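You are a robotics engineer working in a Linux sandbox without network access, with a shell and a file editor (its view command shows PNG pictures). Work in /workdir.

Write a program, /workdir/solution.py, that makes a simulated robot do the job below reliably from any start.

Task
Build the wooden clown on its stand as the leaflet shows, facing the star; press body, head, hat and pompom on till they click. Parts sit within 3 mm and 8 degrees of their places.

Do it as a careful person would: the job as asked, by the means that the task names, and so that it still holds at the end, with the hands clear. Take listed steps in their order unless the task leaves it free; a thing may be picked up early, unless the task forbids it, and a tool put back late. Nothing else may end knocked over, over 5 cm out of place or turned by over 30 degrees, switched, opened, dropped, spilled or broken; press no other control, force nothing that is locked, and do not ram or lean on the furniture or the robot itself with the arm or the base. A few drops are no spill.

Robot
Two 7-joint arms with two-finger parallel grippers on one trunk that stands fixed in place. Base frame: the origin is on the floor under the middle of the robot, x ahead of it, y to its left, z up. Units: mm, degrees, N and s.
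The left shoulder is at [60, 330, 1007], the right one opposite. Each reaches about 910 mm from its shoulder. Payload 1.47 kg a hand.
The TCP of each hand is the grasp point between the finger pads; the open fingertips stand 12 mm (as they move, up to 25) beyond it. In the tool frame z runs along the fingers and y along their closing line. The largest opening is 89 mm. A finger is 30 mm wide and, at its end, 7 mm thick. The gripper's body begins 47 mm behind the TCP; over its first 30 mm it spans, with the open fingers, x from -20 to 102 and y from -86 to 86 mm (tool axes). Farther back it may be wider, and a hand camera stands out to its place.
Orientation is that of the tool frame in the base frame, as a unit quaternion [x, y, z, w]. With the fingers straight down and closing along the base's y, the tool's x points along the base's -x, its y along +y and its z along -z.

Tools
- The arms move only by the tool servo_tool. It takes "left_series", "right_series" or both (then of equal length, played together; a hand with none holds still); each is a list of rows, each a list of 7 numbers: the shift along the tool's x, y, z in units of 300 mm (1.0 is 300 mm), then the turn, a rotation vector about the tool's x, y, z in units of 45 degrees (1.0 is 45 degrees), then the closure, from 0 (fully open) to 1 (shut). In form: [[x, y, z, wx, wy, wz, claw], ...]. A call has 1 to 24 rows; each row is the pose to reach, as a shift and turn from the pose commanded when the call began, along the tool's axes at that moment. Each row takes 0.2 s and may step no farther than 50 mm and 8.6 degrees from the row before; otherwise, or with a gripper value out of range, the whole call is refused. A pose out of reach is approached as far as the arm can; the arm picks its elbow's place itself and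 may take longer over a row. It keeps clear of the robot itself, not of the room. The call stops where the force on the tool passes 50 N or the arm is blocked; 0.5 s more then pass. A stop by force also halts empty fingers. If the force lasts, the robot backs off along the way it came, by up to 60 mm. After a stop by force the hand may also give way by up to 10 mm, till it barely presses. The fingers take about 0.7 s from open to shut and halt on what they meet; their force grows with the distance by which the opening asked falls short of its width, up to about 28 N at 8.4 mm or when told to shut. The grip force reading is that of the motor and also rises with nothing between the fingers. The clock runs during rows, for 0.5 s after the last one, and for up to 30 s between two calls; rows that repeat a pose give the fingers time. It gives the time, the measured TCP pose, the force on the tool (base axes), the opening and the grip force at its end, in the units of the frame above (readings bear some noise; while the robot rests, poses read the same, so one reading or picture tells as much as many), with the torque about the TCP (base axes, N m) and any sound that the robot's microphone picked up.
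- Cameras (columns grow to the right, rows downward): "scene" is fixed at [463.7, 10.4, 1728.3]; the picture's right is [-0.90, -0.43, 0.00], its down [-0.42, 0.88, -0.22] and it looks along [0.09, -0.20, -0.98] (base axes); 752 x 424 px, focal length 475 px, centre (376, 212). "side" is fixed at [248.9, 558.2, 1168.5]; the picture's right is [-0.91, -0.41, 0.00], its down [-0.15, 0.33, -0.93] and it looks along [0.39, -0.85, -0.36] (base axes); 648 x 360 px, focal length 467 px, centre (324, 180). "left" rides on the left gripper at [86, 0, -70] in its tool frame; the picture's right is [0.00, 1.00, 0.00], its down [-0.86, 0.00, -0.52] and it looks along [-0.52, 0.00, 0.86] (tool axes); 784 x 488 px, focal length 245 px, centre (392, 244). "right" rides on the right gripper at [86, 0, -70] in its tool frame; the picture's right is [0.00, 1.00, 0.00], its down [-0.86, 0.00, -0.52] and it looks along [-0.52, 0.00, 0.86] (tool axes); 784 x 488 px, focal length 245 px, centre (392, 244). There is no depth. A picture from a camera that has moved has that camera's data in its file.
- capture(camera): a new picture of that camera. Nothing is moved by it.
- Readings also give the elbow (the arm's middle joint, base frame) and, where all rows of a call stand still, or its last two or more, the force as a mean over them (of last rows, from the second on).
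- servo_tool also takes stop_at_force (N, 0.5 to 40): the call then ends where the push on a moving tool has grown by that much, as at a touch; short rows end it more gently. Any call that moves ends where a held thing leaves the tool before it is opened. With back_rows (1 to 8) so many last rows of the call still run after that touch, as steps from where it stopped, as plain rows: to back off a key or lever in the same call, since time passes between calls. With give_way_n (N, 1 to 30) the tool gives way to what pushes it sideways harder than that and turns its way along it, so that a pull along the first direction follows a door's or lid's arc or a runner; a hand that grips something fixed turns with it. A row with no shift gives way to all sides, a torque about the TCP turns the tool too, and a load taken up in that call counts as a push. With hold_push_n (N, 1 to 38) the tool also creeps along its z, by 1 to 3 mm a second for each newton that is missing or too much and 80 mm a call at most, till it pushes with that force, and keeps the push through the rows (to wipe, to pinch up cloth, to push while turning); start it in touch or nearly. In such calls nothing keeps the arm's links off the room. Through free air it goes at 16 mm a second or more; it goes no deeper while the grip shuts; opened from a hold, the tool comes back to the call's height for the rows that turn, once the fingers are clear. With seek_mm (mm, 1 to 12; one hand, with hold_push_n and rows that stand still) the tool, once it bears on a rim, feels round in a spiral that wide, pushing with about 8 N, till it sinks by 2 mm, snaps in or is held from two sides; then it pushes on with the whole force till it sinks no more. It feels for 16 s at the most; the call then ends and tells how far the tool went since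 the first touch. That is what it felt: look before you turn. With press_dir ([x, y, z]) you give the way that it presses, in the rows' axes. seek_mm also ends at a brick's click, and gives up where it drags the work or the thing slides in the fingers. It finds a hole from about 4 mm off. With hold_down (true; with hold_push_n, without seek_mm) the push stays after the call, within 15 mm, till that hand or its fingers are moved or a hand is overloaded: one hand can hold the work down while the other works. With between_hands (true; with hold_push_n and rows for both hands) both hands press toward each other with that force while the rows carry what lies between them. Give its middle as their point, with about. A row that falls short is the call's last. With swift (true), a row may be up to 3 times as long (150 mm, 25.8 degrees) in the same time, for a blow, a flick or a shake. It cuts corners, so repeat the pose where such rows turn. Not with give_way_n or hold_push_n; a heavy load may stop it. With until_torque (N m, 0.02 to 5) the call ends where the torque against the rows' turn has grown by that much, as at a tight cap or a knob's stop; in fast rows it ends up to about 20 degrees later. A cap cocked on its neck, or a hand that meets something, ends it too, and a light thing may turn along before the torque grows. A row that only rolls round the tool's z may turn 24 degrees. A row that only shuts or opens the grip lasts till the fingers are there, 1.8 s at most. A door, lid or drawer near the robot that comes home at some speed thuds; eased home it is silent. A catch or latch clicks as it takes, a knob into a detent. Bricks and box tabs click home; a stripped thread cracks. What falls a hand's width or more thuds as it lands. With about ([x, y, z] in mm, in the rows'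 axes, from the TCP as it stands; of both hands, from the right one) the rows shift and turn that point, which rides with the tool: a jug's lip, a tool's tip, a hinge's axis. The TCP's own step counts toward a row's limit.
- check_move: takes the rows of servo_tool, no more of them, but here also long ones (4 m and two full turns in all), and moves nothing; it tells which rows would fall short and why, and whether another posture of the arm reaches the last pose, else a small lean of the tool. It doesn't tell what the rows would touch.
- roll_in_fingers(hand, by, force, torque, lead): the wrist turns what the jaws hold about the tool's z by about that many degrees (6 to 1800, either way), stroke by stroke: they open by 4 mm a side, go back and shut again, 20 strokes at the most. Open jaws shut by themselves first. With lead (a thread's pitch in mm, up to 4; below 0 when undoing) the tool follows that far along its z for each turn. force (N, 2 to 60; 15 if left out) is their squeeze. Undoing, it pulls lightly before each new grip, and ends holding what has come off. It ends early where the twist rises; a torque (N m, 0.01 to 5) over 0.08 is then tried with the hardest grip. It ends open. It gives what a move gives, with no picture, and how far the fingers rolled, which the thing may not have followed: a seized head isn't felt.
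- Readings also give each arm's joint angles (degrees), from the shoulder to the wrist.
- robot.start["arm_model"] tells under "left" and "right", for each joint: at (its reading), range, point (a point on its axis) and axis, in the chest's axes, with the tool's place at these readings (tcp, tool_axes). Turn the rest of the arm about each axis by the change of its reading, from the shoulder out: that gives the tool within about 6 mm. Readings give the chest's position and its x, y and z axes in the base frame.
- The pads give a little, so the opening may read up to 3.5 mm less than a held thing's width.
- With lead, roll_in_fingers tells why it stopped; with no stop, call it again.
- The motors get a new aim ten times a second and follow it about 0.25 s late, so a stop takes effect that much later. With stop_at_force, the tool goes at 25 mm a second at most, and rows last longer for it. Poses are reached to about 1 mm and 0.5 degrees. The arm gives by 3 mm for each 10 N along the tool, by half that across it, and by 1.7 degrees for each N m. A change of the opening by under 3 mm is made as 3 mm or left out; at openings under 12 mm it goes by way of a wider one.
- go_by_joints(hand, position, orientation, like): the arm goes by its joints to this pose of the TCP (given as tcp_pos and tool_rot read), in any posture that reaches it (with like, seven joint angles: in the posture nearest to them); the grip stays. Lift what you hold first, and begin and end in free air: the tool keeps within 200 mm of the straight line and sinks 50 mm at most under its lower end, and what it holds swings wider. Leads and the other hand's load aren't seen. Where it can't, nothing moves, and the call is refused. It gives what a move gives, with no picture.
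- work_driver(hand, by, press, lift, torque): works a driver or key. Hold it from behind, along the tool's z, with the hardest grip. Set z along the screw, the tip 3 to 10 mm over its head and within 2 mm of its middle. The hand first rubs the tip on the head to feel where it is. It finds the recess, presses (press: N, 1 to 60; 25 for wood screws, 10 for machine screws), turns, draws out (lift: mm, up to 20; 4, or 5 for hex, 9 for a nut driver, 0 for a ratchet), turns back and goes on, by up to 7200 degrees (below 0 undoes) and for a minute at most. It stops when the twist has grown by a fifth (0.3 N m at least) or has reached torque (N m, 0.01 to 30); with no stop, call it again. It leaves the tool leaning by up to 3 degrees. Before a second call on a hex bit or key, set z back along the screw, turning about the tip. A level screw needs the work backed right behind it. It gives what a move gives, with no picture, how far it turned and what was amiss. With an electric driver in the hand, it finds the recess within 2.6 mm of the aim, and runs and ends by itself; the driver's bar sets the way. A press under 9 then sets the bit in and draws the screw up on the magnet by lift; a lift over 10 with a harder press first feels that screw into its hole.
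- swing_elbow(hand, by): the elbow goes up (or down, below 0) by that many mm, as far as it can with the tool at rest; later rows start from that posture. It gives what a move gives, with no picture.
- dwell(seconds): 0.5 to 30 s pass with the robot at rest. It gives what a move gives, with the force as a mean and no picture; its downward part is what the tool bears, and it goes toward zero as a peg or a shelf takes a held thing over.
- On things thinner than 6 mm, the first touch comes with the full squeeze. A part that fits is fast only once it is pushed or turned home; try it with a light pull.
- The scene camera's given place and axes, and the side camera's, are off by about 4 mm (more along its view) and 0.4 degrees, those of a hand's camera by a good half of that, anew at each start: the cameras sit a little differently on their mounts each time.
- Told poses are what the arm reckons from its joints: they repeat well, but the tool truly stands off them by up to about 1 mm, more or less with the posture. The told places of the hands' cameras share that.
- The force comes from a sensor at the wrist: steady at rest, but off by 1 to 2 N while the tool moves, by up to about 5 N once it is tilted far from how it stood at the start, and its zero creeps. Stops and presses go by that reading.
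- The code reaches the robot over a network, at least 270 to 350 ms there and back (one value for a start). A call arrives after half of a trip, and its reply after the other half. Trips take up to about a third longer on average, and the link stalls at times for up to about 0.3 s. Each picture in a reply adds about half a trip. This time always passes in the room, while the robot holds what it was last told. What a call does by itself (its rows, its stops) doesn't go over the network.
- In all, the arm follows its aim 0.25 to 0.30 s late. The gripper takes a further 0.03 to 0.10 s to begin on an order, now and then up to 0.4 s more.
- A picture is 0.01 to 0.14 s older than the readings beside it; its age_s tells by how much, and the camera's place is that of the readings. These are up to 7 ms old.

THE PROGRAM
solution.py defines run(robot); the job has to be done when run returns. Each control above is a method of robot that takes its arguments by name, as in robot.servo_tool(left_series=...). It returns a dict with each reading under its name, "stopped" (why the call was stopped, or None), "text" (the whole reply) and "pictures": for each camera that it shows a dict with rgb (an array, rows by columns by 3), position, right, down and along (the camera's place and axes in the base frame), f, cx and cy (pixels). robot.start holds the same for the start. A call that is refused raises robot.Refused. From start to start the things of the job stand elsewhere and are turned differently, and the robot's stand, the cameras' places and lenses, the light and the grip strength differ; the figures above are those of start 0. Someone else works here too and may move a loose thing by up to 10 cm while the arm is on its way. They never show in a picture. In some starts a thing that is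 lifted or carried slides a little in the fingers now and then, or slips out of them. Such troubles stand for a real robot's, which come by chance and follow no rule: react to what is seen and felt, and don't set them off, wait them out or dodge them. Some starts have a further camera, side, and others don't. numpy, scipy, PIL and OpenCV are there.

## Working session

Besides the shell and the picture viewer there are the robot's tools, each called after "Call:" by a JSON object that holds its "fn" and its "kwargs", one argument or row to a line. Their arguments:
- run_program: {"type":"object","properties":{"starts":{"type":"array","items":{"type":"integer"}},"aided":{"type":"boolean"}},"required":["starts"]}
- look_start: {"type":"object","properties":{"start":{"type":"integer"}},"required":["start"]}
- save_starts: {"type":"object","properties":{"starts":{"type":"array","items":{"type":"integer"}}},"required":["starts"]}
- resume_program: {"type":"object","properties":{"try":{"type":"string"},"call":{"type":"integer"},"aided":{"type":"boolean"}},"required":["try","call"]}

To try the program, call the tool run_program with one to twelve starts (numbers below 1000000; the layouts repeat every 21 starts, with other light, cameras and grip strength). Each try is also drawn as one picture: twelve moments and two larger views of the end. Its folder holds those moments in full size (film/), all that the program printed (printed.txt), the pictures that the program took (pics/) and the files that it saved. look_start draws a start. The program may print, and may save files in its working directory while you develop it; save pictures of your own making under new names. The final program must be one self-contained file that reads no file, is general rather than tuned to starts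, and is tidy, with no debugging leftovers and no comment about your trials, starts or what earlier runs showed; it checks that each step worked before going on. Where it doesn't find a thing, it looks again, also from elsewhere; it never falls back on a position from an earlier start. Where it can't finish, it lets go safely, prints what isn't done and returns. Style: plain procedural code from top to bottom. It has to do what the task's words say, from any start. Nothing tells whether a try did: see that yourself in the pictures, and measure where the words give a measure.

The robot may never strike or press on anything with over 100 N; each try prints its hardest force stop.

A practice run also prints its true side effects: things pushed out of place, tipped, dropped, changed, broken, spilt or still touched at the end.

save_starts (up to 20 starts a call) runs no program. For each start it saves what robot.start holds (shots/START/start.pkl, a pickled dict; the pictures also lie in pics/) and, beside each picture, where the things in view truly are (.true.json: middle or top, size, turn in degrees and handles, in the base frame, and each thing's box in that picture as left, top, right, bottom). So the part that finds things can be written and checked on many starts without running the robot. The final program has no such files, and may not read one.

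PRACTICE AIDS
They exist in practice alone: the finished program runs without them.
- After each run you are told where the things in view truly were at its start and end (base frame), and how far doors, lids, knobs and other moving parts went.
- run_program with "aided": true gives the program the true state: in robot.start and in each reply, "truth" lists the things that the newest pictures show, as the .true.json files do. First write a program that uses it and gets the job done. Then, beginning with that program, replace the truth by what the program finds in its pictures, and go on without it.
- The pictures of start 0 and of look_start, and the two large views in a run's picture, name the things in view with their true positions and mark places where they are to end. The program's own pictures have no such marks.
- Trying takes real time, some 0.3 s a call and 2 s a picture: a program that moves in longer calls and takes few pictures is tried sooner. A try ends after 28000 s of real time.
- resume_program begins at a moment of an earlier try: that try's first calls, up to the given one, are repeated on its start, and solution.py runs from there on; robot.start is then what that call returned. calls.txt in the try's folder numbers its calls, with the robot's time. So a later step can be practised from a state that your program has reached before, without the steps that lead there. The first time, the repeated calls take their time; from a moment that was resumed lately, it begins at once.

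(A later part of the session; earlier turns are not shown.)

```bash
cd /workdir && sed -n 420,820p src/g_hands.py
```

```text
            return
        asked += step
        if LINK['clicks'] > clicks or start[2] - arm['pose'][2, 3] > 5.5 or (arm['force'] - free)[2] > 43:
            break
    log('pressed', 'F', arm['force'] - free, 'moved', arm['pose'][:3, 3] - start, 'asked', asked, 'CLICK' * (LINK['clicks'] > clicks))  # DEV
    glide(hand, [shifted(arm['pose'], 0.92 * (arm['pose'][:3, 3] - start - asked))], 6)


def roomy_opening(tool, width, obstacles):
    """The widest useful opening that leaves the fingers as much room as a narrow one."""
    openings = [min(width + extra, FULL_OPENING) for extra in (PLAY, 14, 22)]
    gaps = [min(hand_gap(np.array([tool, backed(tool, 20)]), opening, obstacles, 5).min(),
                room_gap(apply(tool, hand_points(opening))).min() + 3) for opening in openings]
    return [opening for opening, gap in zip(openings, gaps) if gap >= min(gaps[0], 4)][-1]


def reach_for(part, move):
    """Brings the open hand before a part and looks; gives the tool's pose for the grip."""
    hand, former = move['hand'], move['place']
    tool, part['pose'] = former @ move['grip'], former
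    park(OTHER[hand])
    go_to_open(hand, tool, move['posture'], roomy_opening(tool, move['width'], obstacles_besides(part)))
    check_presence(part, snapshot(hand))
    change = part['pose'] @ invert(former)
    pads = backed(tool, 5 - fingertip(move['width']))[:3, 3]
    swing = turn('Z', 0 if part['kind'] in ROUND else to_vector(change[:3, :3])[2])
    return frame(apply(change, pads[None])[0] * [1, 1, 0] + pads * UP, swing) @ shifted(tool, -pads)


def go_to_open(hand, tool, posture, opening):
    """Brings a hand with some opening to where it comes in from; it travels with the narrower opening."""
    if opening < ARMS[hand]['opening']:
        get_clear(hand)
        set_opening(hand, opening)
    go_to(hand, backed(tool, BACK_OFF), posture)
    if opening > ARMS[hand]['opening'] + 1:
        set_opening(hand, opening)


def come_in(hand, tool):
    """Comes in along the fingers, and eases them off the table if that holds them up; tells whether they got there."""
    arm = ARMS[hand]
    glide(hand, [backed(tool, BACK_OFF - 12)])
    short = feel_to(hand, tool)
    if 0.8 < short < 4:
        glide(hand, [shifted(arm['pose'], UP) if (arm['pose'] - tool)[2, 3] > 1.2 else tool])
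    return short < 4


def take_hold(hand, part, tool, width):
    arm = ARMS[hand]
    start = arm['pose']
    if come_in(hand, tool):
        set_opening(hand, 0)
        log('gripped', part['kind'], 'opening', arm['opening'], 'of', width)  # DEV
        if max(EMPTY, width - 14) < arm['opening'] < width + 5:
            across = arm['pose'][:3, 1]
            part['pose'] = shifted(part['pose'], across * (across @ (arm['pose'] - tool)[:3, 3]))
            grip = invert(arm['pose']) @ part['pose']
            arm.update(load=part, grip=grip, settled=grip, width=width, since=part.get('setbacks', 0))
            return
        set_opening(hand, max(width, arm['opening']) + PLAY)
    glide(hand, [start])
    part.update(misses=part.get('misses', 0) + 1, looked=False, fallen=True)
    raise Setback('the %s hand got no hold of the %s' % (hand, part['kind']))


def let_go(hand):
    """Opens the fingers a little and backs off along them."""
    arm = ARMS[hand]
    arm['load'] = None
    set_opening(hand, max(arm['width'], arm['opening']) + PLAY)
    glide(hand, [backed(arm['pose'], BACK_OFF)], 10)


def put_away(hand, count=400):
    """Lays what a hand holds onto a free spot of the table, as low as it can lie while it is in the fingers."""
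    arm = ARMS[hand]
    part = arm['load']
    if part is None:
        return
    park(OTHER[hand])
    feel_to(hand, shifted(arm['pose'], LIFT * UP), 8, 8)
    kind, spots = part['kind'], free_spots(part, 4) or [arm['pose'][:3, 3]]
    axes = aim(RNG.uniform(-90, 90, count), RNG.uniform(0, 55, count), RNG.uniform(0, 360, count))
    tools = set_on_table(kind, axes @ arm['grip'][:3, :3], np.resize(spots, (count, 3))) @ invert(arm['grip'])
    corners = np.concatenate([piece['corners'] for piece in hand_pieces(arm['width'])])
    tools = shifted(tools, np.maximum(0, ROOM['top'] + 4 - apply(tools, corners)[..., 2].min(1))[:, None] * UP)
    costs, postures = rate(hand, tools, np.full(count, arm['width']), obstacles_besides(part), LIFT)
    costs += centre_of(dict(part, pose=tools @ arm['grip']))[:, 2] / 2
    goal = shifted(arm['pose'], (ROOM['top'] + 20 - arm['pose'][2, 3]) * UP)
    for i in np.argsort(costs)[:min(6, np.isfinite(costs).sum())]:
        try:
            go_to(hand, shifted(tools[i], LIFT * UP), postures[i])
        except NoWay:
            continue
        goal = shifted(tools[i], -2 * UP)
        break
    feel_to(hand, goal, 3)
    let_go(hand)
    part.update(lost=True, fallen=True, misses=0)


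def empty_hands(but=None):
    for hand in HANDS:
        if ARMS[hand]['load'] is not but:
            put_away(hand)


def make_stroke(move, thing):
    """Pushes with the shut fingers, or drags under their tips, if a thing is still there; tells how far they went."""
    hand, path, former = move['hand'], move['path'], centre_of(thing)
    arm = ARMS[hand]
    park(OTHER[hand])
    go_to_open(hand, move['tool'], move['posture'], 0)
    check_presence(thing, snapshot(hand))
    tool = shifted(move['tool'], (centre_of(thing) - former) * [1, 1, 0])
    arrived = come_in(hand, tool)
    if arrived and move['on_top']:
        feel_to(hand, shifted(arm['pose'], -7 * UP), 3, 2)
        glide(hand, [arm['pose']] * 3 + [shifted(arm['pose'], path[-1])], 4, hold_push_n=7,
              press_dir=(-arm['pose'][2, :3]).tolist())
    elif arrived:
        for goal in shifted(tool, path + (arm['pose'][2, 3] - tool[2, 3]) * UP):
            if feel_to(hand, goal) > 3:
                break
    clear = shifted(arm['pose'], 6 * UP if move['on_top'] else -3 * unit(path[-1] - path[-2]))
    went = (arm['pose'] - tool)[:3, 3] @ unit(path[-1])
    glide(hand, [clear, backed(clear, BACK_OFF)], 10)
    return went


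def shove(part, move):
    """Pushes or drags a loose part along the table."""
    pushed = max(0, make_stroke(move, part) - 8) * unit(move['path'][-1])
    part.update(pose=shifted(part['pose'], pushed), lost=True, fallen=True, misses=0, shoves=part.get('shoves', 0) + 1)


def pick(part, move):
    hand, way = move['hand'], UP
    arm = ARMS[hand]
    take_hold(hand, part, reach_for(part, move), move['width'])
    if part['kind'] == 'balloon' and part['pose'][2, 2] > 0.9:      # its stick jams as it leans in the hole
        pivot, lean = apply(part['pose'], 7 * UP[None])[0], to_vector(swing_between(part['pose'][:3, 2], UP))
        feel_to(hand, frame(pivot, from_vector(min(4, length(lean)) * unit(lean))) @ shifted(arm['pose'], -pivot))
        way = part['pose'][:3, 2]
    if feel_to(hand, shifted(arm['pose'], LIFT * way), 12, 8) > LIFT - 15:
        let_go(hand)
        part.update(misses=part.get('misses', 0) + 1, looked=False, fallen=True)
        raise Setback('the %s is stuck' % part['kind'])
    check_hold(hand, [snapshot(hand)])


def set_down(part, move):
    hand = move['hand']
    arm = ARMS[hand]
    park(OTHER[hand])
    go_to(hand, shifted(move['place'] @ invert(arm['grip']), LIFT * UP), move['posture'])
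    check_hold(hand, [snapshot(hand)])
    tool = move['place'] @ invert(arm['grip'])
    tool = shifted(tool, max(0, 1 - room_gap(apply(tool, hand_points(arm['opening']))).min()) * UP)
    glide(hand, [shifted(tool, 15 * UP)])
    feel_to(hand, shifted(tool, -UP), 4, 3)
    let_go(hand)
    doubtful = abs(move['place'][2, 2]) < 0.999 or part['kind'] == 'pompom'
    part.update(pose=move['place'], looked=False, fallen=doubtful, misses=0)
    check_presence(part, snapshot(hand))


def rate_hand_overs(part, move, places):
    """What it costs to pass a part over at each of some poses, and the postures of both arms.

    It is best done low over a free stretch of table, and on the way to the stand.
    """
    taker, giver, obstacles = move['hand'], OTHER[move['hand']], obstacles_besides(part)
    holds = {giver: (invert(ARMS[giver]['grip']), ARMS[giver]['width']), taker: (move['grip'], move['width'])}
    spots, flat = centre_of(dict(part, pose=places)), obstacles[thin_out(obstacles * [1, 1, 0], 12), :2]
    carried = length(spots - centre_of(part)) + length(spots - centre_of(the('stand')))
    costs = exposure(spots) * (6 + carried / 40) + np.maximum(0, 60 - KDTree(flat).query(spots[:, :2])[0]) / 30
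    live, postures = np.arange(len(places)), {hand: np.zeros((len(places), 7)) for hand in HANDS}
    for hand in HANDS:
        tools, width = places[live] @ holds[hand][0], holds[hand][1]
        cost, postures[hand][live] = rate(hand, tools, np.full(len(live), width), obstacles, 0, alone=True)
        room = room_gap(apply(tools, hand_points(width + 22)[::10])).min(1, initial=30)
        costs[live] += cost + np.where((hand_gap(tools, width, obstacles, 30) > 25) & (room > 15), 0, np.inf)
        live = live[np.isfinite(costs[live])]
    if len(live):
        gaps = arm_gaps('right', postures['right'][live], obstacles, postures['left'][live])
        costs[live] += np.where(gaps > 15, np.maximum(0, 30 - gaps) / 10, np.inf)
    return costs, postures


def meeting_postures(part, move, count=1500):
    """The postures in which both hands best hold a part at once: picked by chance, then bettered."""
    giver, middle = OTHER[move['hand']], frame(MODELS[part['kind']]['middle'])
    across = unit(invert(ARMS[giver]['grip'])[:3, 2] - move['grip'][:3, 2]) * (1 if giver == 'right' else -1)
    axes = (from_vector(RNG.normal(0, 22, (count, 3)) * [1, 0, 1]) @ turn('Y', RNG.uniform(0, 360, count))
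            @ Rotation.align_vectors([0, 1, 0], across)[0].as_matrix())
    spots = RNG.uniform((ROOM['front'] + 50, -300, 60), (700, 150, 230), (count, 3)) + ROOM['top'] * UP
    for _ in range(3):
        costs, postures = rate_hand_overs(part, move, frame(spots, axes) @ invert(middle))
        if not np.isfinite(costs.min()):
            raise Setback('the hands find no place to meet')
        DEV['meet'] = (spots[np.isfinite(costs)], costs[np.isfinite(costs)]); log('meeting', spots[costs.argmin()], 'cost %.1f' % costs.min(), np.isfinite(costs).sum())  # DEV
        best = np.resize(np.argsort(costs)[:min(12, np.isfinite(costs).sum())], 400)
        steps = RNG.normal(0, 1, (len(best), 6)) * (20, 25, 15, 7, 7, 7) * (np.arange(len(best)) >= 12)[:, None]
        spots, axes = spots[best] + steps[:, :3], from_vector(steps[:, 3:]) @ axes[best]
    return {hand: postures[hand][costs.argmin()] for hand in HANDS}


def pass_over(part, move):
    taker, giver = move['hand'], OTHER[move['hand']]
    postures = meeting_postures(part, move)
    park(taker)
    travel(giver, postures[giver])
    fingers = hand_points(ARMS[giver]['width'] + PLAY)
    tool = part['pose'] @ move['grip']
    go_to_open(taker, tool, postures[taker], roomy_opening(tool, move['width'], apply(ARMS[giver]['pose'], fingers)))
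    pictures = [snapshot(hand) for hand in HANDS]
    check_hold(giver, pictures)
    tool = part['pose'] @ move['grip']
    if hand_gap(tool[None], ARMS[taker]['opening'], apply(ARMS[giver]['pose'], fingers))[0] < 0:
        raise Setback('the fingers are in the way of each other')
    seen = dict(part)
    fit(pictures, [seen], [(np.eye(3), (3, 3, 3), (1, 1, 1))], known_things(part), (3, 2, 2), taker)
    ARMS[giver]['load'], part['pose'] = None, seen['pose']
    try:
        take_hold(taker, part, seen['pose'] @ move['grip'], move['width'])
    except Setback:
        ARMS[giver]['load'] = part
        raise
    let_go(giver)
    check_hold(taker, [snapshot(hand) for hand in HANDS])


def side_views(hand, part, spot, coming):
    """Pictures of a held part and the peg at a spot, taken from two sides by the free hand."""
    pictures, carrier = [], the(STEPS[part['kind']]['carrier'])
    for side in (-35, 35):
        ideal = aim(heading(spot - ARMS[hand]['pivots'][0]) + side, 70)[:, 2]
        try:
            pictures.append(watch(hand, spot + 5 * UP, ideal, [part, carrier], pictures, coming))
        except NoWay:
            break
    return pictures


def line_up(hand, part, seat, pictures):
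    """Brings a held part just over its peg, looking again after each correction; gives the tool's pose at the seat."""
    arm, kind = ARMS[hand], part['kind']
    sides = len(pictures)
    for look in range(4):
        pictures, steady = pictures + [snapshot(hand)], look > 0 and sides > 1
        check_hold(hand, pictures, steady)
        tool = aligned(kind, measure_seat(part, seat, pictures, hand, steady), part['pose']) @ invert(arm['grip'])
        above = shifted(tool, (STEPS[kind]['entry'] + 4) * UP)
        shift, swing = (above - arm['pose'])[:3, 3], length(to_vector(above[:3, :3] @ arm['pose'][:3, :3].T))
        log('  line up: shift', shift, 'swing %.1f' % swing)  # DEV
        glide(hand, [shifted(above, 4 * UP)] * int(length(shift[:2]) > 2 or swing > 5) + [above], 10)
        if length((arm['pose'] - above)[:2, 3]) > 0.3:
            glide(hand, [above])
        if length(shift) < 2 and swing < 4:
            break
        pictures = [snapshot(OTHER[hand])] if sides else []
    return tool


def find_entry(hand, kind, tool, drop):
    """Feels whether a held part enters; the balloon's blunt stick taps round its hole.  Gives the tool's pose."""
    entry = STEPS[kind]['entry']
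    for tap in range(10 if kind == 'balloon' else 1):
        probe = shifted(tool, 0.55 * np.sqrt(tap) * turn('Z', 137.5 * tap)[:, 0])
        if tap:
            glide(hand, [shifted(ARMS[hand]['pose'], 3 * UP), shifted(probe, (entry + 3) * UP)])
        if feel_to(hand, shifted(probe, max(drop, entry - 7) * UP), 4, 1.5) < 4.5:
            log('  entered at tap', tap)  # DEV
            feel_to(hand, shifted(probe, drop * UP), 6, 4)
            break
    return probe


def lower_onto(hand, part, seat, tool, drop, steady):
    """Slides a held part down its peg, to a height of drop over its seat, and makes sure that it is on."""
    arm, kind = ARMS[hand], part['kind']
    entry, clicks = STEPS[kind]['entry'], LINK['clicks']
    stray = RNG.normal(0, min(0.4 * part.get('peg misses', 0), 1), 3) * [1, 1, 0]
    tool = find_entry(hand, kind, shifted(tool, stray), drop)
    for _ in range(3):
        pictures = [snapshot(each) for each in HANDS]
        measure_hold(hand, pictures)
        place = measure_seat(part, seat, pictures, hand, steady)
        side, height, tilt, spin = misfit(kind, part['pose'], place)
        log('descended', kind, 'side %.1f height %.1f of %.0f tilt %.1f spin %.1f' % (side, height, drop, tilt, spin), 'hand', (arm['pose'] - tool)[:3, 3], 'F', arm['force'])  # DEV
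        if LINK['clicks'] == clicks and (side > 3.5 or height > entry - 2.5 or tilt > 25):
            break
        middle, upright = centre_of(part) if kind in ROUND else part['pose'][:3, 3], aligned(kind, place, part['pose'])
        swing = upright[:3, :3] @ part['pose'][:3, :3].T if tilt > 4 else turn('Z', -spin)
        goal = frame(middle, swing) @ shifted(arm['pose'], -middle)
        if tilt > 4 or abs(spin) > 1.5:
            feel_to(hand, goal)
        down = height < drop + 3 + 1.5 * (kind in CLICKING) or LINK['clicks'] > clicks
        if down or feel_to(hand, shifted(goal, (drop - height) * UP), 8, 3) < 2:
            return
    else:
        if kind != 'shoe' or height < 25:
            return
    glide(hand, [shifted(arm['pose'], (tool[2, 3] + entry + HOVER - arm['pose'][2, 3]) * UP)], 6)
    part.update({'peg misses': part.get('peg misses', 0) + 1, 'fallen': True})
    ROOM['jostled'] = part['peg misses'] % 2 == 0
    raise Setback('the %s missed its peg' % kind)


def mount(part, move):
    hand, stand, kind = move['hand'], the('stand'), part['kind']
    arm, entry, clicks = ARMS[hand], STEPS[kind]['entry'], LINK['clicks']
    seat = min(free_seats(kind), key=lambda seat: misfit(kind, move['place'], place_of(kind, seat))[0])
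    drop = max(0, misfit(kind, move['place'], place_of(kind, seat))[1])
    tool = move['place'] @ invert(arm['grip'])
    coming = inverse(hand, np.array([tool, backed(tool, BACK_OFF)]), move['posture'], 14)[0]
    park(OTHER[hand])
    try:
        go_to(hand, shifted(tool, (entry - drop + HOVER) * UP), move['posture'])
        check_presence(stand, snapshot(hand))
        pictures = side_views(OTHER[hand], part, place_of(kind, seat)[:3, 3] + entry * UP, coming)
        lower_onto(hand, part, seat, line_up(hand, part, seat, pictures), drop, len(pictures) > 1)
        if DEV.get('peg press'): clicks += 1  # DEV
        if kind in CLICKING and LINK['clicks'] == clicks:
            press(hand)
        let_go(hand)
    finally:
        side, height = misfit(kind, part['pose'], place_of(kind, seat))[:2]
        if not holder_of(part) and side < 8 and height < entry + HOVER + 5:       # let go, or slipped out over its peg
            part.update(seat=seat, pose=place_of(kind, seat), clicked=LINK['clicks'] > clicks, lost=False,
                        fault='is not checked')
    judge_seat(part, [snapshot(hand), snapshot(OTHER[hand])])


def straighten(part, place):
    """Takes a placed part again, and turns it and pushes it to where it belongs."""
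    kind = part['kind']
    move = plan_touch(part, *grips_for(part), aligned(kind, place, part['pose']))
    hand, clicks, tool = move['hand'], LINK['clicks'], reach_for(part, move)
    arm, reckoned = ARMS[hand], shifted(place, (part['pose'] - move['place'])[:3, 3] * [1, 1, 0])
    take_hold(hand, part, tool, move['width'])
    goal, height = aligned(kind, reckoned, part['pose']) @ invert(arm['grip']), misfit(kind, part['pose'], place)[1]
    feel_to(hand, shifted(goal, height * UP), 8, 2)
    for _ in range(5 if kind == 'hat' else 1):
        feel_to(hand, shifted(goal, min(height, 0) * UP), 8, 2)
        if length((goal - arm['pose'])[:2, 3]) < 0.45:
            break
    if kind in CLICKING and not part['clicked'] and LINK['clicks'] == clicks:
        press(hand)
    let_go(hand)
    part.update(pose=place, clicked=part['clicked'] or LINK['clicks'] > clicks)


def swivel(shoe, place):
    """Turns a placed shoe by its toe, whatever it carries by now.  Only the last stroke counts as a correction."""
    move = plan_swivel(shoe, place)
    make_stroke(move, the('stand'))
    shoe.update(pose=move['place'], corrections=shoe['corrections'] - (not move['whole']))


def press_home(part, place):
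    """Presses on the top of a placed part with the fingertips, which hold its peg between them."""
    move = plan_touch(part, *pressing_grips(part['kind']), part['pose'])
    hand, clicks = move['hand'], LINK['clicks']
    ARMS[hand]['width'] = move['width']
    if come_in(hand, reach_for(part, move)):
        set_opening(hand, 0)
        press(hand)
    let_go(hand)
    part.update(pose=place, clicked=LINK['clicks'] > clicks, misses=part.get('misses', 0) + 1)


def put_right(part):
    """Takes a closer look at a placed part that seems faulty, and mends what this shows."""
    kind = part['kind']
    slopes = (68, 55, 20) if kind != 'pompom' else (60, 45, 20)
    pictures = views_of(centre_of(part), slopes[:2 + (kind in MARKED)], [part])
    place = judge_seat(part, pictures) if pictures else part['pose']
    fault, (_, height, _, spin) = part['fault'], misfit(kind, part['pose'], place)
    if fault:
        part['corrections'] = part.get('corrections', 0) + 1
    if fault in ('has not clicked', 'sits askew', 'leans'):
        empty_hands()
    if fault == 'is off its peg' and part['corrections'] > 2 * part['clicked']:
        part.update(lost=True, fallen=True)
    elif fault == 'has not clicked':
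        press_home(part, place)
    elif fault == 'sits askew' and kind == 'body' and abs(spin) > 90 and not part['clicked']:
        del part['seat']        # back to front on two pegs: it has to come off again
    elif fault == 'sits askew' and kind == 'shoe' and height < 2.5:
        swivel(part, place)
    elif fault == 'sits askew':
        straighten(part, place)
    elif fault == 'leans':
        straighten(the('hat'), the('stand')['pose'] @ the('hat')['seat'])
```

```bash
cd /workdir && cat src/h_job.py; cat src/e_survey.py
```

```text
# ---------------------------------------------------------------- the job

ACTIONS = {'pick': pick, 'pass': pass_over, 'set down': set_down, 'mount': mount, 'shove': shove}


def free_seats(kind):
    taken = [thing['seat'][0, 3] for thing in placed_things() if thing['kind'] == kind]
    return [seat for seat in seats_of(kind) if seat[0, 3] not in taken]


def unfinished(kind):
    """The parts of a kind that are still to be worked on, the most pressing first."""
    parts = [thing for thing in THINGS if thing['kind'] == kind
             and ('seat' not in thing or thing['fault'] and thing.get('corrections', 0) + thing.get('searches', 0) < 5)]
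    return sorted(parts, key=lambda part: (not holder_of(part), 'seat' not in part, part.get('setbacks', 0) // 3,
                                           not part.get('fallen'), not part.get('lost')))


def needs_a_look(part):
    doubtful = part['kind'] in MARKED or part.get('fallen') or part['score'] < SURE[part['kind']]
    return doubtful and not part.get('looked') and not holder_of(part)


def carry_out(part, moves):
    for move in moves:
        DEV['tag'] = part['kind'] + ' ' + move['action']; log('==', DEV['tag'], move['hand'], 'tilt %.0f' % angle_between((move.get('place', np.eye(4)) @ move.get('grip', move.get('tool')))[:3, 2], -UP), 'width', move.get('width'))  # DEV
        ACTIONS[move['action']](part, move)
    for arm in ARMS.values():
        arm['barred'] = []


def set_aside(part):
    """Takes a part of a later step out of the way, if it lies where the growing clown would hem it in."""
    empty_hands()
    stand = the('stand')
    if stand.get('lost') or part.get('lost') or length((centre_of(part) - centre_of(stand))[:2]) > 150:
        return
    moves = plan_aside(part)
    if moves and needs_a_look(part):
        inspect(part)
        return set_aside(part)
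    carry_out(part, moves)


def move_balloon(part):
    """Plants the balloon in another hole of its rack, if that lets a hand get at a part; tells whether it does."""
    balloon, step = the('balloon'), STEPS['balloon']
    former, costs = balloon['pose'], {}
    if (balloon is part or balloon.get('lost') or 'seat' in balloon or balloon.get('moves', 0) > 2 or former[2, 2] < 0.9
            or length(centre_of(balloon) - centre_of(part)) > 220 or the('rack').get('lost')):
        return False
    for along in RACK_HOLES:
        balloon['pose'] = the('rack')['pose'] @ frame((along, 0, 2.4))
        if length(balloon['pose'][:3, 3] - former[:3, 3]) > 30:
            costs[along] = pick_cost(part) + pick_cost(balloon)
    balloon['pose'] = former
    if not np.isfinite(min(costs.values())):
        return False
    log('move balloon', costs)  # DEV
    STEPS['balloon'] = dict(seats=((min(costs, key=costs.get), 0, 2.4, 0),), entry=13.6, carrier='rack')
    try:
        work(['balloon'])
    finally:
        STEPS['balloon'] = step
        balloon.pop('seat', None)
        balloon.update(moves=balloon.get('moves', 0) + 1, corrections=0, misses=0, tries=0)
        part['misses'] = 0
    return True


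def check_clown():
    """Looks the clown over for parts that have been turned or knocked off since they were placed."""
    DEV['tag'] = 'check'  # DEV
    middle = 97 if 'seat' in the('body') else 40
    for kinds, height, slopes in ((('pompom',), 180, (65, 65)),
                                  (('shoe', 'arm', 'head', 'balloon'), middle, (70, 70, 45))):
        parts = [part for part in placed_things() if part['kind'] in kinds]
        pictures = views_of(the('stand')['pose'][:3, 3] + height * UP, slopes, parts) if parts else []
        for part in parts if pictures else []:
            part['corrections'] = 1
            judge_seat(part, pictures)


def advance(part):
    """Does the next thing that a part needs."""
    for thing in THINGS:
        if thing.get('lost') and (thing['pose'] is not None or thing is part or thing['kind'] == 'stand'):
            return find_again(thing)
    if ROOM.pop('jostled', False):
        return check_clown()
    if 'seat' in part:
        return put_right(part)
    empty_hands(but=part)
    if needs_a_look(part):
        return inspect(part)
    hand = holder_of(part)
    failures = part.get('setbacks', 0) - ARMS[hand]['since'] if hand else 0
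    seats = [place_of(part['kind'], seat) for seat in free_seats(part['kind'])]
    moves = plan_moves(part, seats, failures > 2) if (failures < 6 if hand else part.get('misses', 0) < 4) else []
    if not moves and hand:
        return put_away(hand)
    if not moves and not part.get('looked'):
        return inspect(part)
    if not moves:
        moves = plan_shove(part, obstacles_besides(part))
        if not (moves and moves[0]['frees'] and part.get('shoves', 0) < 2) and move_balloon(part):
            return
    if not moves:
        raise Setback('no hand gets at the %s' % part['kind'])
    carry_out(part, moves)


def attempt(action, *arguments):
    """Does something and tells whether it worked.  What went wrong is printed."""
    try:
        action(*arguments)
    except (Setback, LINK['robot'].Refused, LookupError, ValueError) as setback:
        log('SETBACK', setback)  # DEV
        DEV['setbacks'] = DEV.get('setbacks', 0) + 1  # DEV
        if not isinstance(setback, Setback): import traceback; log('EXCEPTION', traceback.format_exc())  # DEV
        print(setback)
        return False
    return True


def insist(action, *arguments):
    """Attempts something till it works, three times at most; tells whether it did."""
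    return any(attempt(action, *arguments) for _ in range(3))


def work(kinds):
    """Works on the earliest part of some steps that needs it; tells whether they all come to sit as they should."""
    while True:
        due = [part for kind in kinds for part in unfinished(kind)]
        if not due:
            return True
        if DEV.get('setbacks', 0) > 26 or LINK['time'] > 6000: return False  # DEV
        due[0]['tries'] = due[0].get('tries', 0) + 1
        if due[0]['tries'] > 40 or any(thing.get('lost') and thing.get('searches', 0) > 2 for thing in THINGS):
            return False
        if not attempt(advance, due[0]):
            due[0]['setbacks'] = due[0].get('setbacks', 0) + 1


def review(kinds):
    """Checks the clown and mends it, till nothing more has to be mended; tells whether the work can go on."""
    for _ in range(3):
        insist(check_clown)
        corrections = sum(part.get('corrections', 0) for part in THINGS)
        if not work(kinds):
            return False
        if corrections == sum(part.get('corrections', 0) for part in THINGS):
            break
    return True


def build():
    """Follows the leaflet step by step, with a review before the body covers the shoes and another at the end."""
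    kinds = list(STEPS)
    for done, kind in enumerate(kinds, 1):
        for part in [thing for thing in THINGS if thing['kind'] in kinds[done:-1]]:
            attempt(set_aside, part)
        if not work(kinds[:done]) or kind in ('bead', 'balloon') and not review(kinds[:done]):
            return


def run(robot):
    LINK['robot'] = robot
    build_models()
    build_colour_table()
    load_arms(robot.start)
    if insist(survey, robot.start):
        attempt(build)
    for hand in HANDS:
        insist(put_away, hand)
        insist(park, hand)
    left = [thing for thing in THINGS if thing['kind'] in STEPS and ('seat' not in thing or thing['fault'])]
    for part in left:
        print('not done: the %s %s' % (part['kind'], part['fault'] if 'seat' in part else 'is not mounted'))
    print('the clown is built' if THINGS and not left else 'the clown is not finished')
# ---------------------------------------------------------------- survey

SURVEY_VIEWS = {       # TCP, azimuth, tilt and roll: varied enough to calibrate the cameras
    'right': [((560, -340, 905), 0, 25, 0), ((620, -300, 905), 0, 8, -75), ((710, -330, 905), -5, 40, 0),
              ((620, -190, 905), 5, 68, 0), ((700, -120, 905), 18, 35, 0), ((580, -170, 905), 0, 8, 75)],
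    'left': [((560, 190, 905), -5, 25, 0), ((620, 150, 905), -10, 8, -75), ((710, 160, 905), -10, 40, 0),
             ((610, 40, 905), -15, 68, 0), ((700, -10, 905), -25, 35, 0), ((570, 20, 905), -20, 8, 75)]}
PARKING = {'right': frame((400, -330, 1090), aim(5, 20)), 'left': frame((420, 380, 1080), aim(0, 20))}


def park(hand):
    """Takes an empty hand out of the way, after the other one if that hems it in; a load stays over the table."""
    arm, other = ARMS[hand], ARMS[OTHER[hand]]
    if arm['load'] is None and np.abs(arm['joints'] - arm['parked']).max() > 15:
        try:
            travel(hand, arm['parked'])
        except NoWay:
            aside = frame((560, other['pivots'][0][1], 950), other['pose'][:3, :3])
            aside = inverse(OTHER[hand], aside, other['joints'])[0][0]
            travel(OTHER[hand], other['parked'] if other['load'] is None else aside)
            travel(hand, arm['parked'])


def measure_room(pictures):
    """Finds the table's front edge, the wall at its right and the foot of the leaflets."""
    xs, ys = np.arange(400, 920, 2.0), np.arange(-800, 300, 2.0)
    spots = np.stack(np.broadcast_arrays(xs[:, None], ys, ROOM['top']), -1)
    votes, views = 0, 1e-9
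    for picture in pictures:
        index, seen = index_at(picture, spots)
        weight = seen / project(picture, spots)[1] ** 2
        votes, views = votes + weight * MODELS['colours'][index, TABLE], views + weight
    table = cv2.morphologyEx((votes / views > 0.5).astype(np.uint8), cv2.MORPH_OPEN, np.ones((7, 7)))
    count, labels, sizes, _ = cv2.connectedComponentsWithStats(table)
    table = labels == 1 + sizes[1:, cv2.CC_STAT_AREA].argmax() if count > 1 else table
    wide = np.flatnonzero(table.sum(0) > 50)
    if len(wide) < 120:
        return
    ends = ndimage.grey_closing(xs[::-1][table[::-1].argmax(0)][wide], 41)
    ends = np.maximum(ndimage.grey_erosion(ends, 15), np.median(ends) - 45)
    ROOM.update(wall=ys[wide[0]] + 2, front=np.median(xs[table[:, wide].argmax(0)]) - 8, leaflet=(ys[wide], ends))


def measure_clutter(pictures):
    """Fills with points the space over the table that no picture shows to be empty or taken by a known thing."""
    cells = np.moveaxis(np.mgrid[ROOM['front'] + 15:850:4, ROOM['wall'] + 15:400:4, 4:120:4], 0, -1) + ROOM['top'] * UP
    empty, views = 0, 0
    for picture in pictures:
        known = ~uncovered(picture, bodies_in(picture, THINGS)[2:])
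        plain = (MODELS['colours'][picture['index'], TABLE] > 0.5) | (cv2.dilate(np.uint8(known), np.ones((4, 4))) > 0)
        free, seen = index_at(dict(picture, index=plain), cells)
        seen &= free | over_table(picture, cells)
        empty, views = empty + (free & seen), views + seen
    full = empty < 0.15 * views + 0.5 * (views < 6)
    full[..., 0] = ndimage.binary_opening(full[..., 0] & (views[..., 0] > 1), np.ones((2, 2)))
    for level in range(1, full.shape[2]):
        below = full[..., level - 1]
        full[..., level] &= below | ndimage.binary_dilation(below) & (views[..., level] > 2)
    ROOM['clutter'] = cells[full & ~ndimage.binary_erosion(full, border_value=1)]


def blind_costs(eyes, target, things):
    """For each place of an eye, a cost for how much of some things near a spot, and of their marks, is hidden."""
    costs = np.zeros(len(eyes))
    near = [thing for thing in known_things() if length(centre_of(thing) - target) < 150]
    hands = [(hand_pieces(ARMS[hand]['opening']), ARMS[hand]['pose']) for hand in HANDS if ARMS[hand]['load']]
    for thing in things:
        model = MODELS[thing['kind']]
        bodies = hands + [(MODELS[other['kind']]['core'], other['pose']) for other in near if other is not thing]
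        points = apply(thing['pose'], model['points'])
        for point in points[np.argsort(length(points - target))[:240:40]]:
            hidden = first_hits(point, unit(eyes - point), bodies)[0] < length(eyes - point)
            costs += hidden * (1 if thing is things[0] else 1 / len(things))
        if 'marks' in model and thing is things[0]:
            shown, bodies = 0, bodies + [(model['core'], thing['pose'])]
            facings = model['facings'] @ thing['pose'][:3, :3].T
            for point, facing in zip(apply(thing['pose'], model['marks'][:10]), facings):
                ways = unit(eyes - point)
                shown += np.maximum(0, ways @ facing) * (first_hits(point, ways, bodies)[0] > length(eyes - point))
            costs += 4 * np.maximum(0, 1 - shown / 2)
    return costs


def best_looks(hand, looks, target, ideal, things, apart, coming):
    """The best ten of some looks at a spot for which the arm is free, and its postures.

    A look is the azimuth and slope of the line of sight, the camera's roll, its range, and where it shows the spot.
    """
    azimuths, slopes, rolls, ranges, right, down = looks.T
    sights = unit(np.c_[right, down, np.ones(len(looks))])
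    axes = aim(azimuths, slopes, rolls)
    ways, eyes = axes[:, :, 2], target - axes[:, :, 2] * ranges[:, None]
    poses = frame(eyes, axes @ swing_between(sights, UP)) @ invert(CAMERA_MOUNT)
    heights = room_gap(apply(poses, hand_points(FULL_OPENING)[::25])).min(1)
    joints, reached = inverse(hand, poses)
    costs = (angle_between(ways, ideal) / 25 + ranges / 40 + np.maximum(0, 55 - heights) / 30 + 2 * strain(joints)
             + np.abs(joints - ARMS[hand]['joints']).max(1) / 120 + blind_costs(eyes, target, things))
    for picture in apart:
        costs += np.maximum(0, 65 - angle_between(ways, target - picture['pose'][:3, 3])) / 12
    order, obstacles, free = np.argsort(costs), all_obstacles(), []
    order = order[(reached & (heights > 18) & (poses[:, 0, 3] > 340))[order]]
    while len(order) and len(free) < 10:
        batch, order = order[:30], order[30:]
        for posture in [None, *coming]:
            batch = batch[free_gaps(hand, joints[batch], obstacles, posture) > 18] if len(batch) else batch
        free += list(batch)
    DEV['vantages'] = [(costs[i], ranges[i], slopes[i], azimuths[i]) for i in free[:3]] + DEV['vantages'] if len(looks) < 1000 else [(costs[i], ranges[i], slopes[i], azimuths[i]) for i in free]  # DEV
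    return looks[free[:10]], joints[free[:10]]


def vantages(hand, target, ideal, *wishes, count=1200):
    """Free postures from which a hand's camera looks at a spot about along an ideal direction, the best first."""
    spread = RNG.choice([1, 3], count)
    ways = unit(ideal) + RNG.normal(0, 0.22, (count, 3)) * spread[:, None]
    low, high = (-360, 0, -360, 105, -0.35, -0.45), (360, 110, 360, 300, 0.35, 0.05)
    looks = np.c_[heading(ways), angle_between(ways, -UP), RNG.uniform(-180, 180, count),
                  RNG.uniform(105, 150 + 50 * spread), RNG.uniform(low[4:], high[4:], (count, 2))]
    looks, rough = best_looks(hand, looks, target, ideal, *wishes)
    if not len(looks):
        return []
    nearby = np.resize(looks, (400, 6)) + RNG.normal((0, 0, 0, -25, 0, 0), (8, 8, 15, 30, 0.12, 0.12), (400, 6))
    return [*best_looks(hand, np.r_[looks, np.clip(nearby, low, high)], target, ideal, *wishes)[1][:3], *rough]


def watch(hand, target, ideal, things, apart, coming=()):
    """Takes a picture that shows a spot and some things well, and not as other pictures do.

    The place stays free when the other arm takes some coming postures.
    """
    postures = vantages(hand, target, ideal, things, apart, coming)
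    for i, posture in enumerate(postures):
        try:
            travel(hand, posture, 40 + 5 * i)
        except NoWay:
            continue
        log('watch', hand, 'no. %d cost %.1f range %.0f slope %.0f azimuth %.0f' % (i, *DEV['vantages'][i]))  # DEV
        return snapshot(hand)
    raise NoWay('the %s hand finds no place to look from' % hand)


def sweep(jitter=0.0):
    """Pictures of the whole table from high up."""
    pictures = []
    for hand in HANDS:
        park(OTHER[hand])
        for position, azimuth, tilt, roll in SURVEY_VIEWS[hand]:
            for rise in (0, 50, 100):
                spot = np.maximum(position + RNG.uniform(-jitter, jitter, 3), (0, ROOM['wall'] + 175, 0))
                pose = frame(spot + rise * UP, aim(azimuth, tilt, roll))
                joints, reached = inverse(hand, pose)
                if reached[0] and free_gaps(hand, joints, all_obstacles())[0] > 10:
                    travel(hand, joints[0])
                    pictures.append(snapshot(hand))
                    break
        park(hand)
    return pictures


def take_stock(pictures):
    """Looks for everything; what is not found for certain counts as lost."""
    for thorough in (False, True):
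        for kind in SEARCH_ORDER:
            if sum(thing['kind'] == kind for thing in THINGS) < SEARCH_ORDER.count(kind):
                thing = look_for(pictures, kind, THINGS, seeds=16 if thorough else 4)
                if thing and thing['score'] > SURE[kind] - 0.2 * thorough:
                    THINGS.append(thing)


def survey(start):
    """Looks the table over with both hands: calibrates their cameras, measures the room and finds the things."""
    ROOM.update(top=740.0, front=490.0, wall=-480.0, leaflet=([0], [845.0]),
                clutter=np.mgrid[490:850:25, -600:400:25, 860:861].reshape(3, -1).T)
    THINGS.clear()
    scene = picture_from(start['pictures']['scene'])
    develop(scene, table_colour([scene]))
    measure_room([scene])
    for hand in HANDS:
        ARMS[hand]['parked'] = inverse(hand, PARKING[hand])[0][0]
    park(HANDS[1])
    study(sweep())


def study(pictures):
    """Learns the cameras' colours and mounts, the room and the things from the pictures of a sweep."""
    for hand in HANDS:
        ARMS[hand]['table'] = table_colour([picture for picture in pictures if picture['hand'] == hand])
    for picture in pictures:
        develop(picture, ARMS[picture['hand']]['table'])
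    fit(pictures, [], [], reaches=(16, 10, 6, 3, 2), calibrate=True)
    measure_room(pictures)
    take_stock(pictures)
    marks = [thing for thing in THINGS if thing['kind'] in ('stand', 'bead', 'hat', 'shoe', 'body')]
    fit(pictures, marks, [leeway_at_rest(thing) for thing in marks], [thing for thing in THINGS if all(
        thing is not mark for mark in marks)], (3, 2, 2), calibrate=True)
    measure_clutter(pictures)
    for kind in SEARCH_ORDER:
        if sum(thing['kind'] == kind for thing in THINGS) < SEARCH_ORDER.count(kind):
            THINGS.append(dict(kind=kind, pose=None, lost=True, score=0))
    log('room', ROOM['front'], ROOM['wall'], ROOM['leaflet'][1].min(), 'clutter', len(ROOM['clutter']), 'found', len(known_things()), ' '.join('%s %.2f' % (t['kind'], t['score']) for t in THINGS))  # DEV
```

```bash
cd /workdir && cat x5.tpl mk.sh; ls runs | tail -20; ls runs/045_start194; sed -n 70,84p runs/045_start194/calls.txt | cut -c1-900
```

```text
import numpy as np
from scipy.spatial.transform import Rotation
SHORT = SHORT_VALUE
def shoes(robot):
    out = []
    for cam in ('scene', 'right'):
        out += [tuple(t['centre']) + (t['tilt'],) for t in robot.capture(camera=cam).get('truth', []) if t['name'] == 'clown shoe']
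    return sorted(set(out))
def run(robot):
    s = robot.start
    R = Rotation.from_quat(s['right_tool_rot']).as_matrix()
    w = s['right_width']
    claw = 1.0 if SHORT is None else 1 - (w - SHORT) / 88.9
    print('start', s['time'], w, s['right_grasp_force'], s['right_tcp_pos'], R[:, 2].round(2))
    step = np.array([0, 0, -STEP]) @ R / 300
    r = robot.servo_tool(right_series=[[0, 0, 0, 0, 0, 0, claw]] * 4) if SHORT is not None else s
    print('regrip', r['time'], r['right_width'], r['right_grasp_force'], r['stopped'])
    r = robot.servo_tool(right_series=[[*(step * (i + 1)), 0, 0, 0, claw] for i in range(ROWS)], **OPTIONS)
    print('moved', r['time'], r['right_width'], r['right_grasp_force'], r['right_tcp_pos'], r['stopped'])
    print(shoes(robot))
    r = robot.dwell(seconds=2)
    print('after', r['right_width'], r['right_grasp_force'], [l for l in r['text'].split('\n') if 'heard' in l], shoes(robot))
mk () 
{ 
    sed "s/SHORT_VALUE/$1/; s/STEP/$2/; s/ROWS/$3/; s/OPTIONS/$4/" x5.tpl > solution.py
}
042_start189
042_start190
042_start191
042_start192
045_start193
045_start194
045_start195
045_start196
045_start197
045_start198
045_start199
045_start200
045_start201
045_start202
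045_start203
045_start204
046_start203
047_start203
048_start203
049_start194
calls.txt
film
film.png
log.txt
p001.pkl
p001.png
p002.pkl
p002.png
p003.pkl
p003.png
p004.pkl
p004.png
p005.pkl
p005.png
p006.pkl
p006.png
p007.pkl
p007.png
p008.pkl
p008.png
p009.pkl
p009.png
p010.pkl
p010.png
p011.pkl
p011.png
p012.pkl
p012.png
p013.pkl
p013.png
p014.pkl
p014.png
p015.pkl
p015.png
p016.pkl
p016.png
p017.pkl
p017.png
p018.pkl
p018.png
p019.pkl
p019.png
p020.pkl
p020.png
p021.pkl
p021.png
p022.pkl
p022.png
p023.pkl
p023.png
p024.pkl
p024.png
p025.pkl
p025.png
p026.pkl
p026.png
p027.pkl
p027.png
p028.pkl
p028.png
p029.pkl
p029.png
p030.pkl
p030.png
p031.pkl
p031.png
p032.pkl
p032.png
p033.pkl
p033.png
p034.pkl
p034.png
p035.pkl
p035.png
pics
printed.txt
solution.py
70 132.6 s dwell
71 132.9 s capture
72 134.2 s servo_tool
73 136.4 s servo_tool
74 138.2 s servo_tool
75 140.5 s servo_tool
76 140.8 s capture
77 144.6 s go_by_joints
78 146.7 s go_by_joints
79 148.3 s go_by_joints
80 148.9 s servo_tool
81 151.8 s dwell
82 153.6 s go_by_joints
83 154.7 s go_by_joints
84 156.0 s dwell
```

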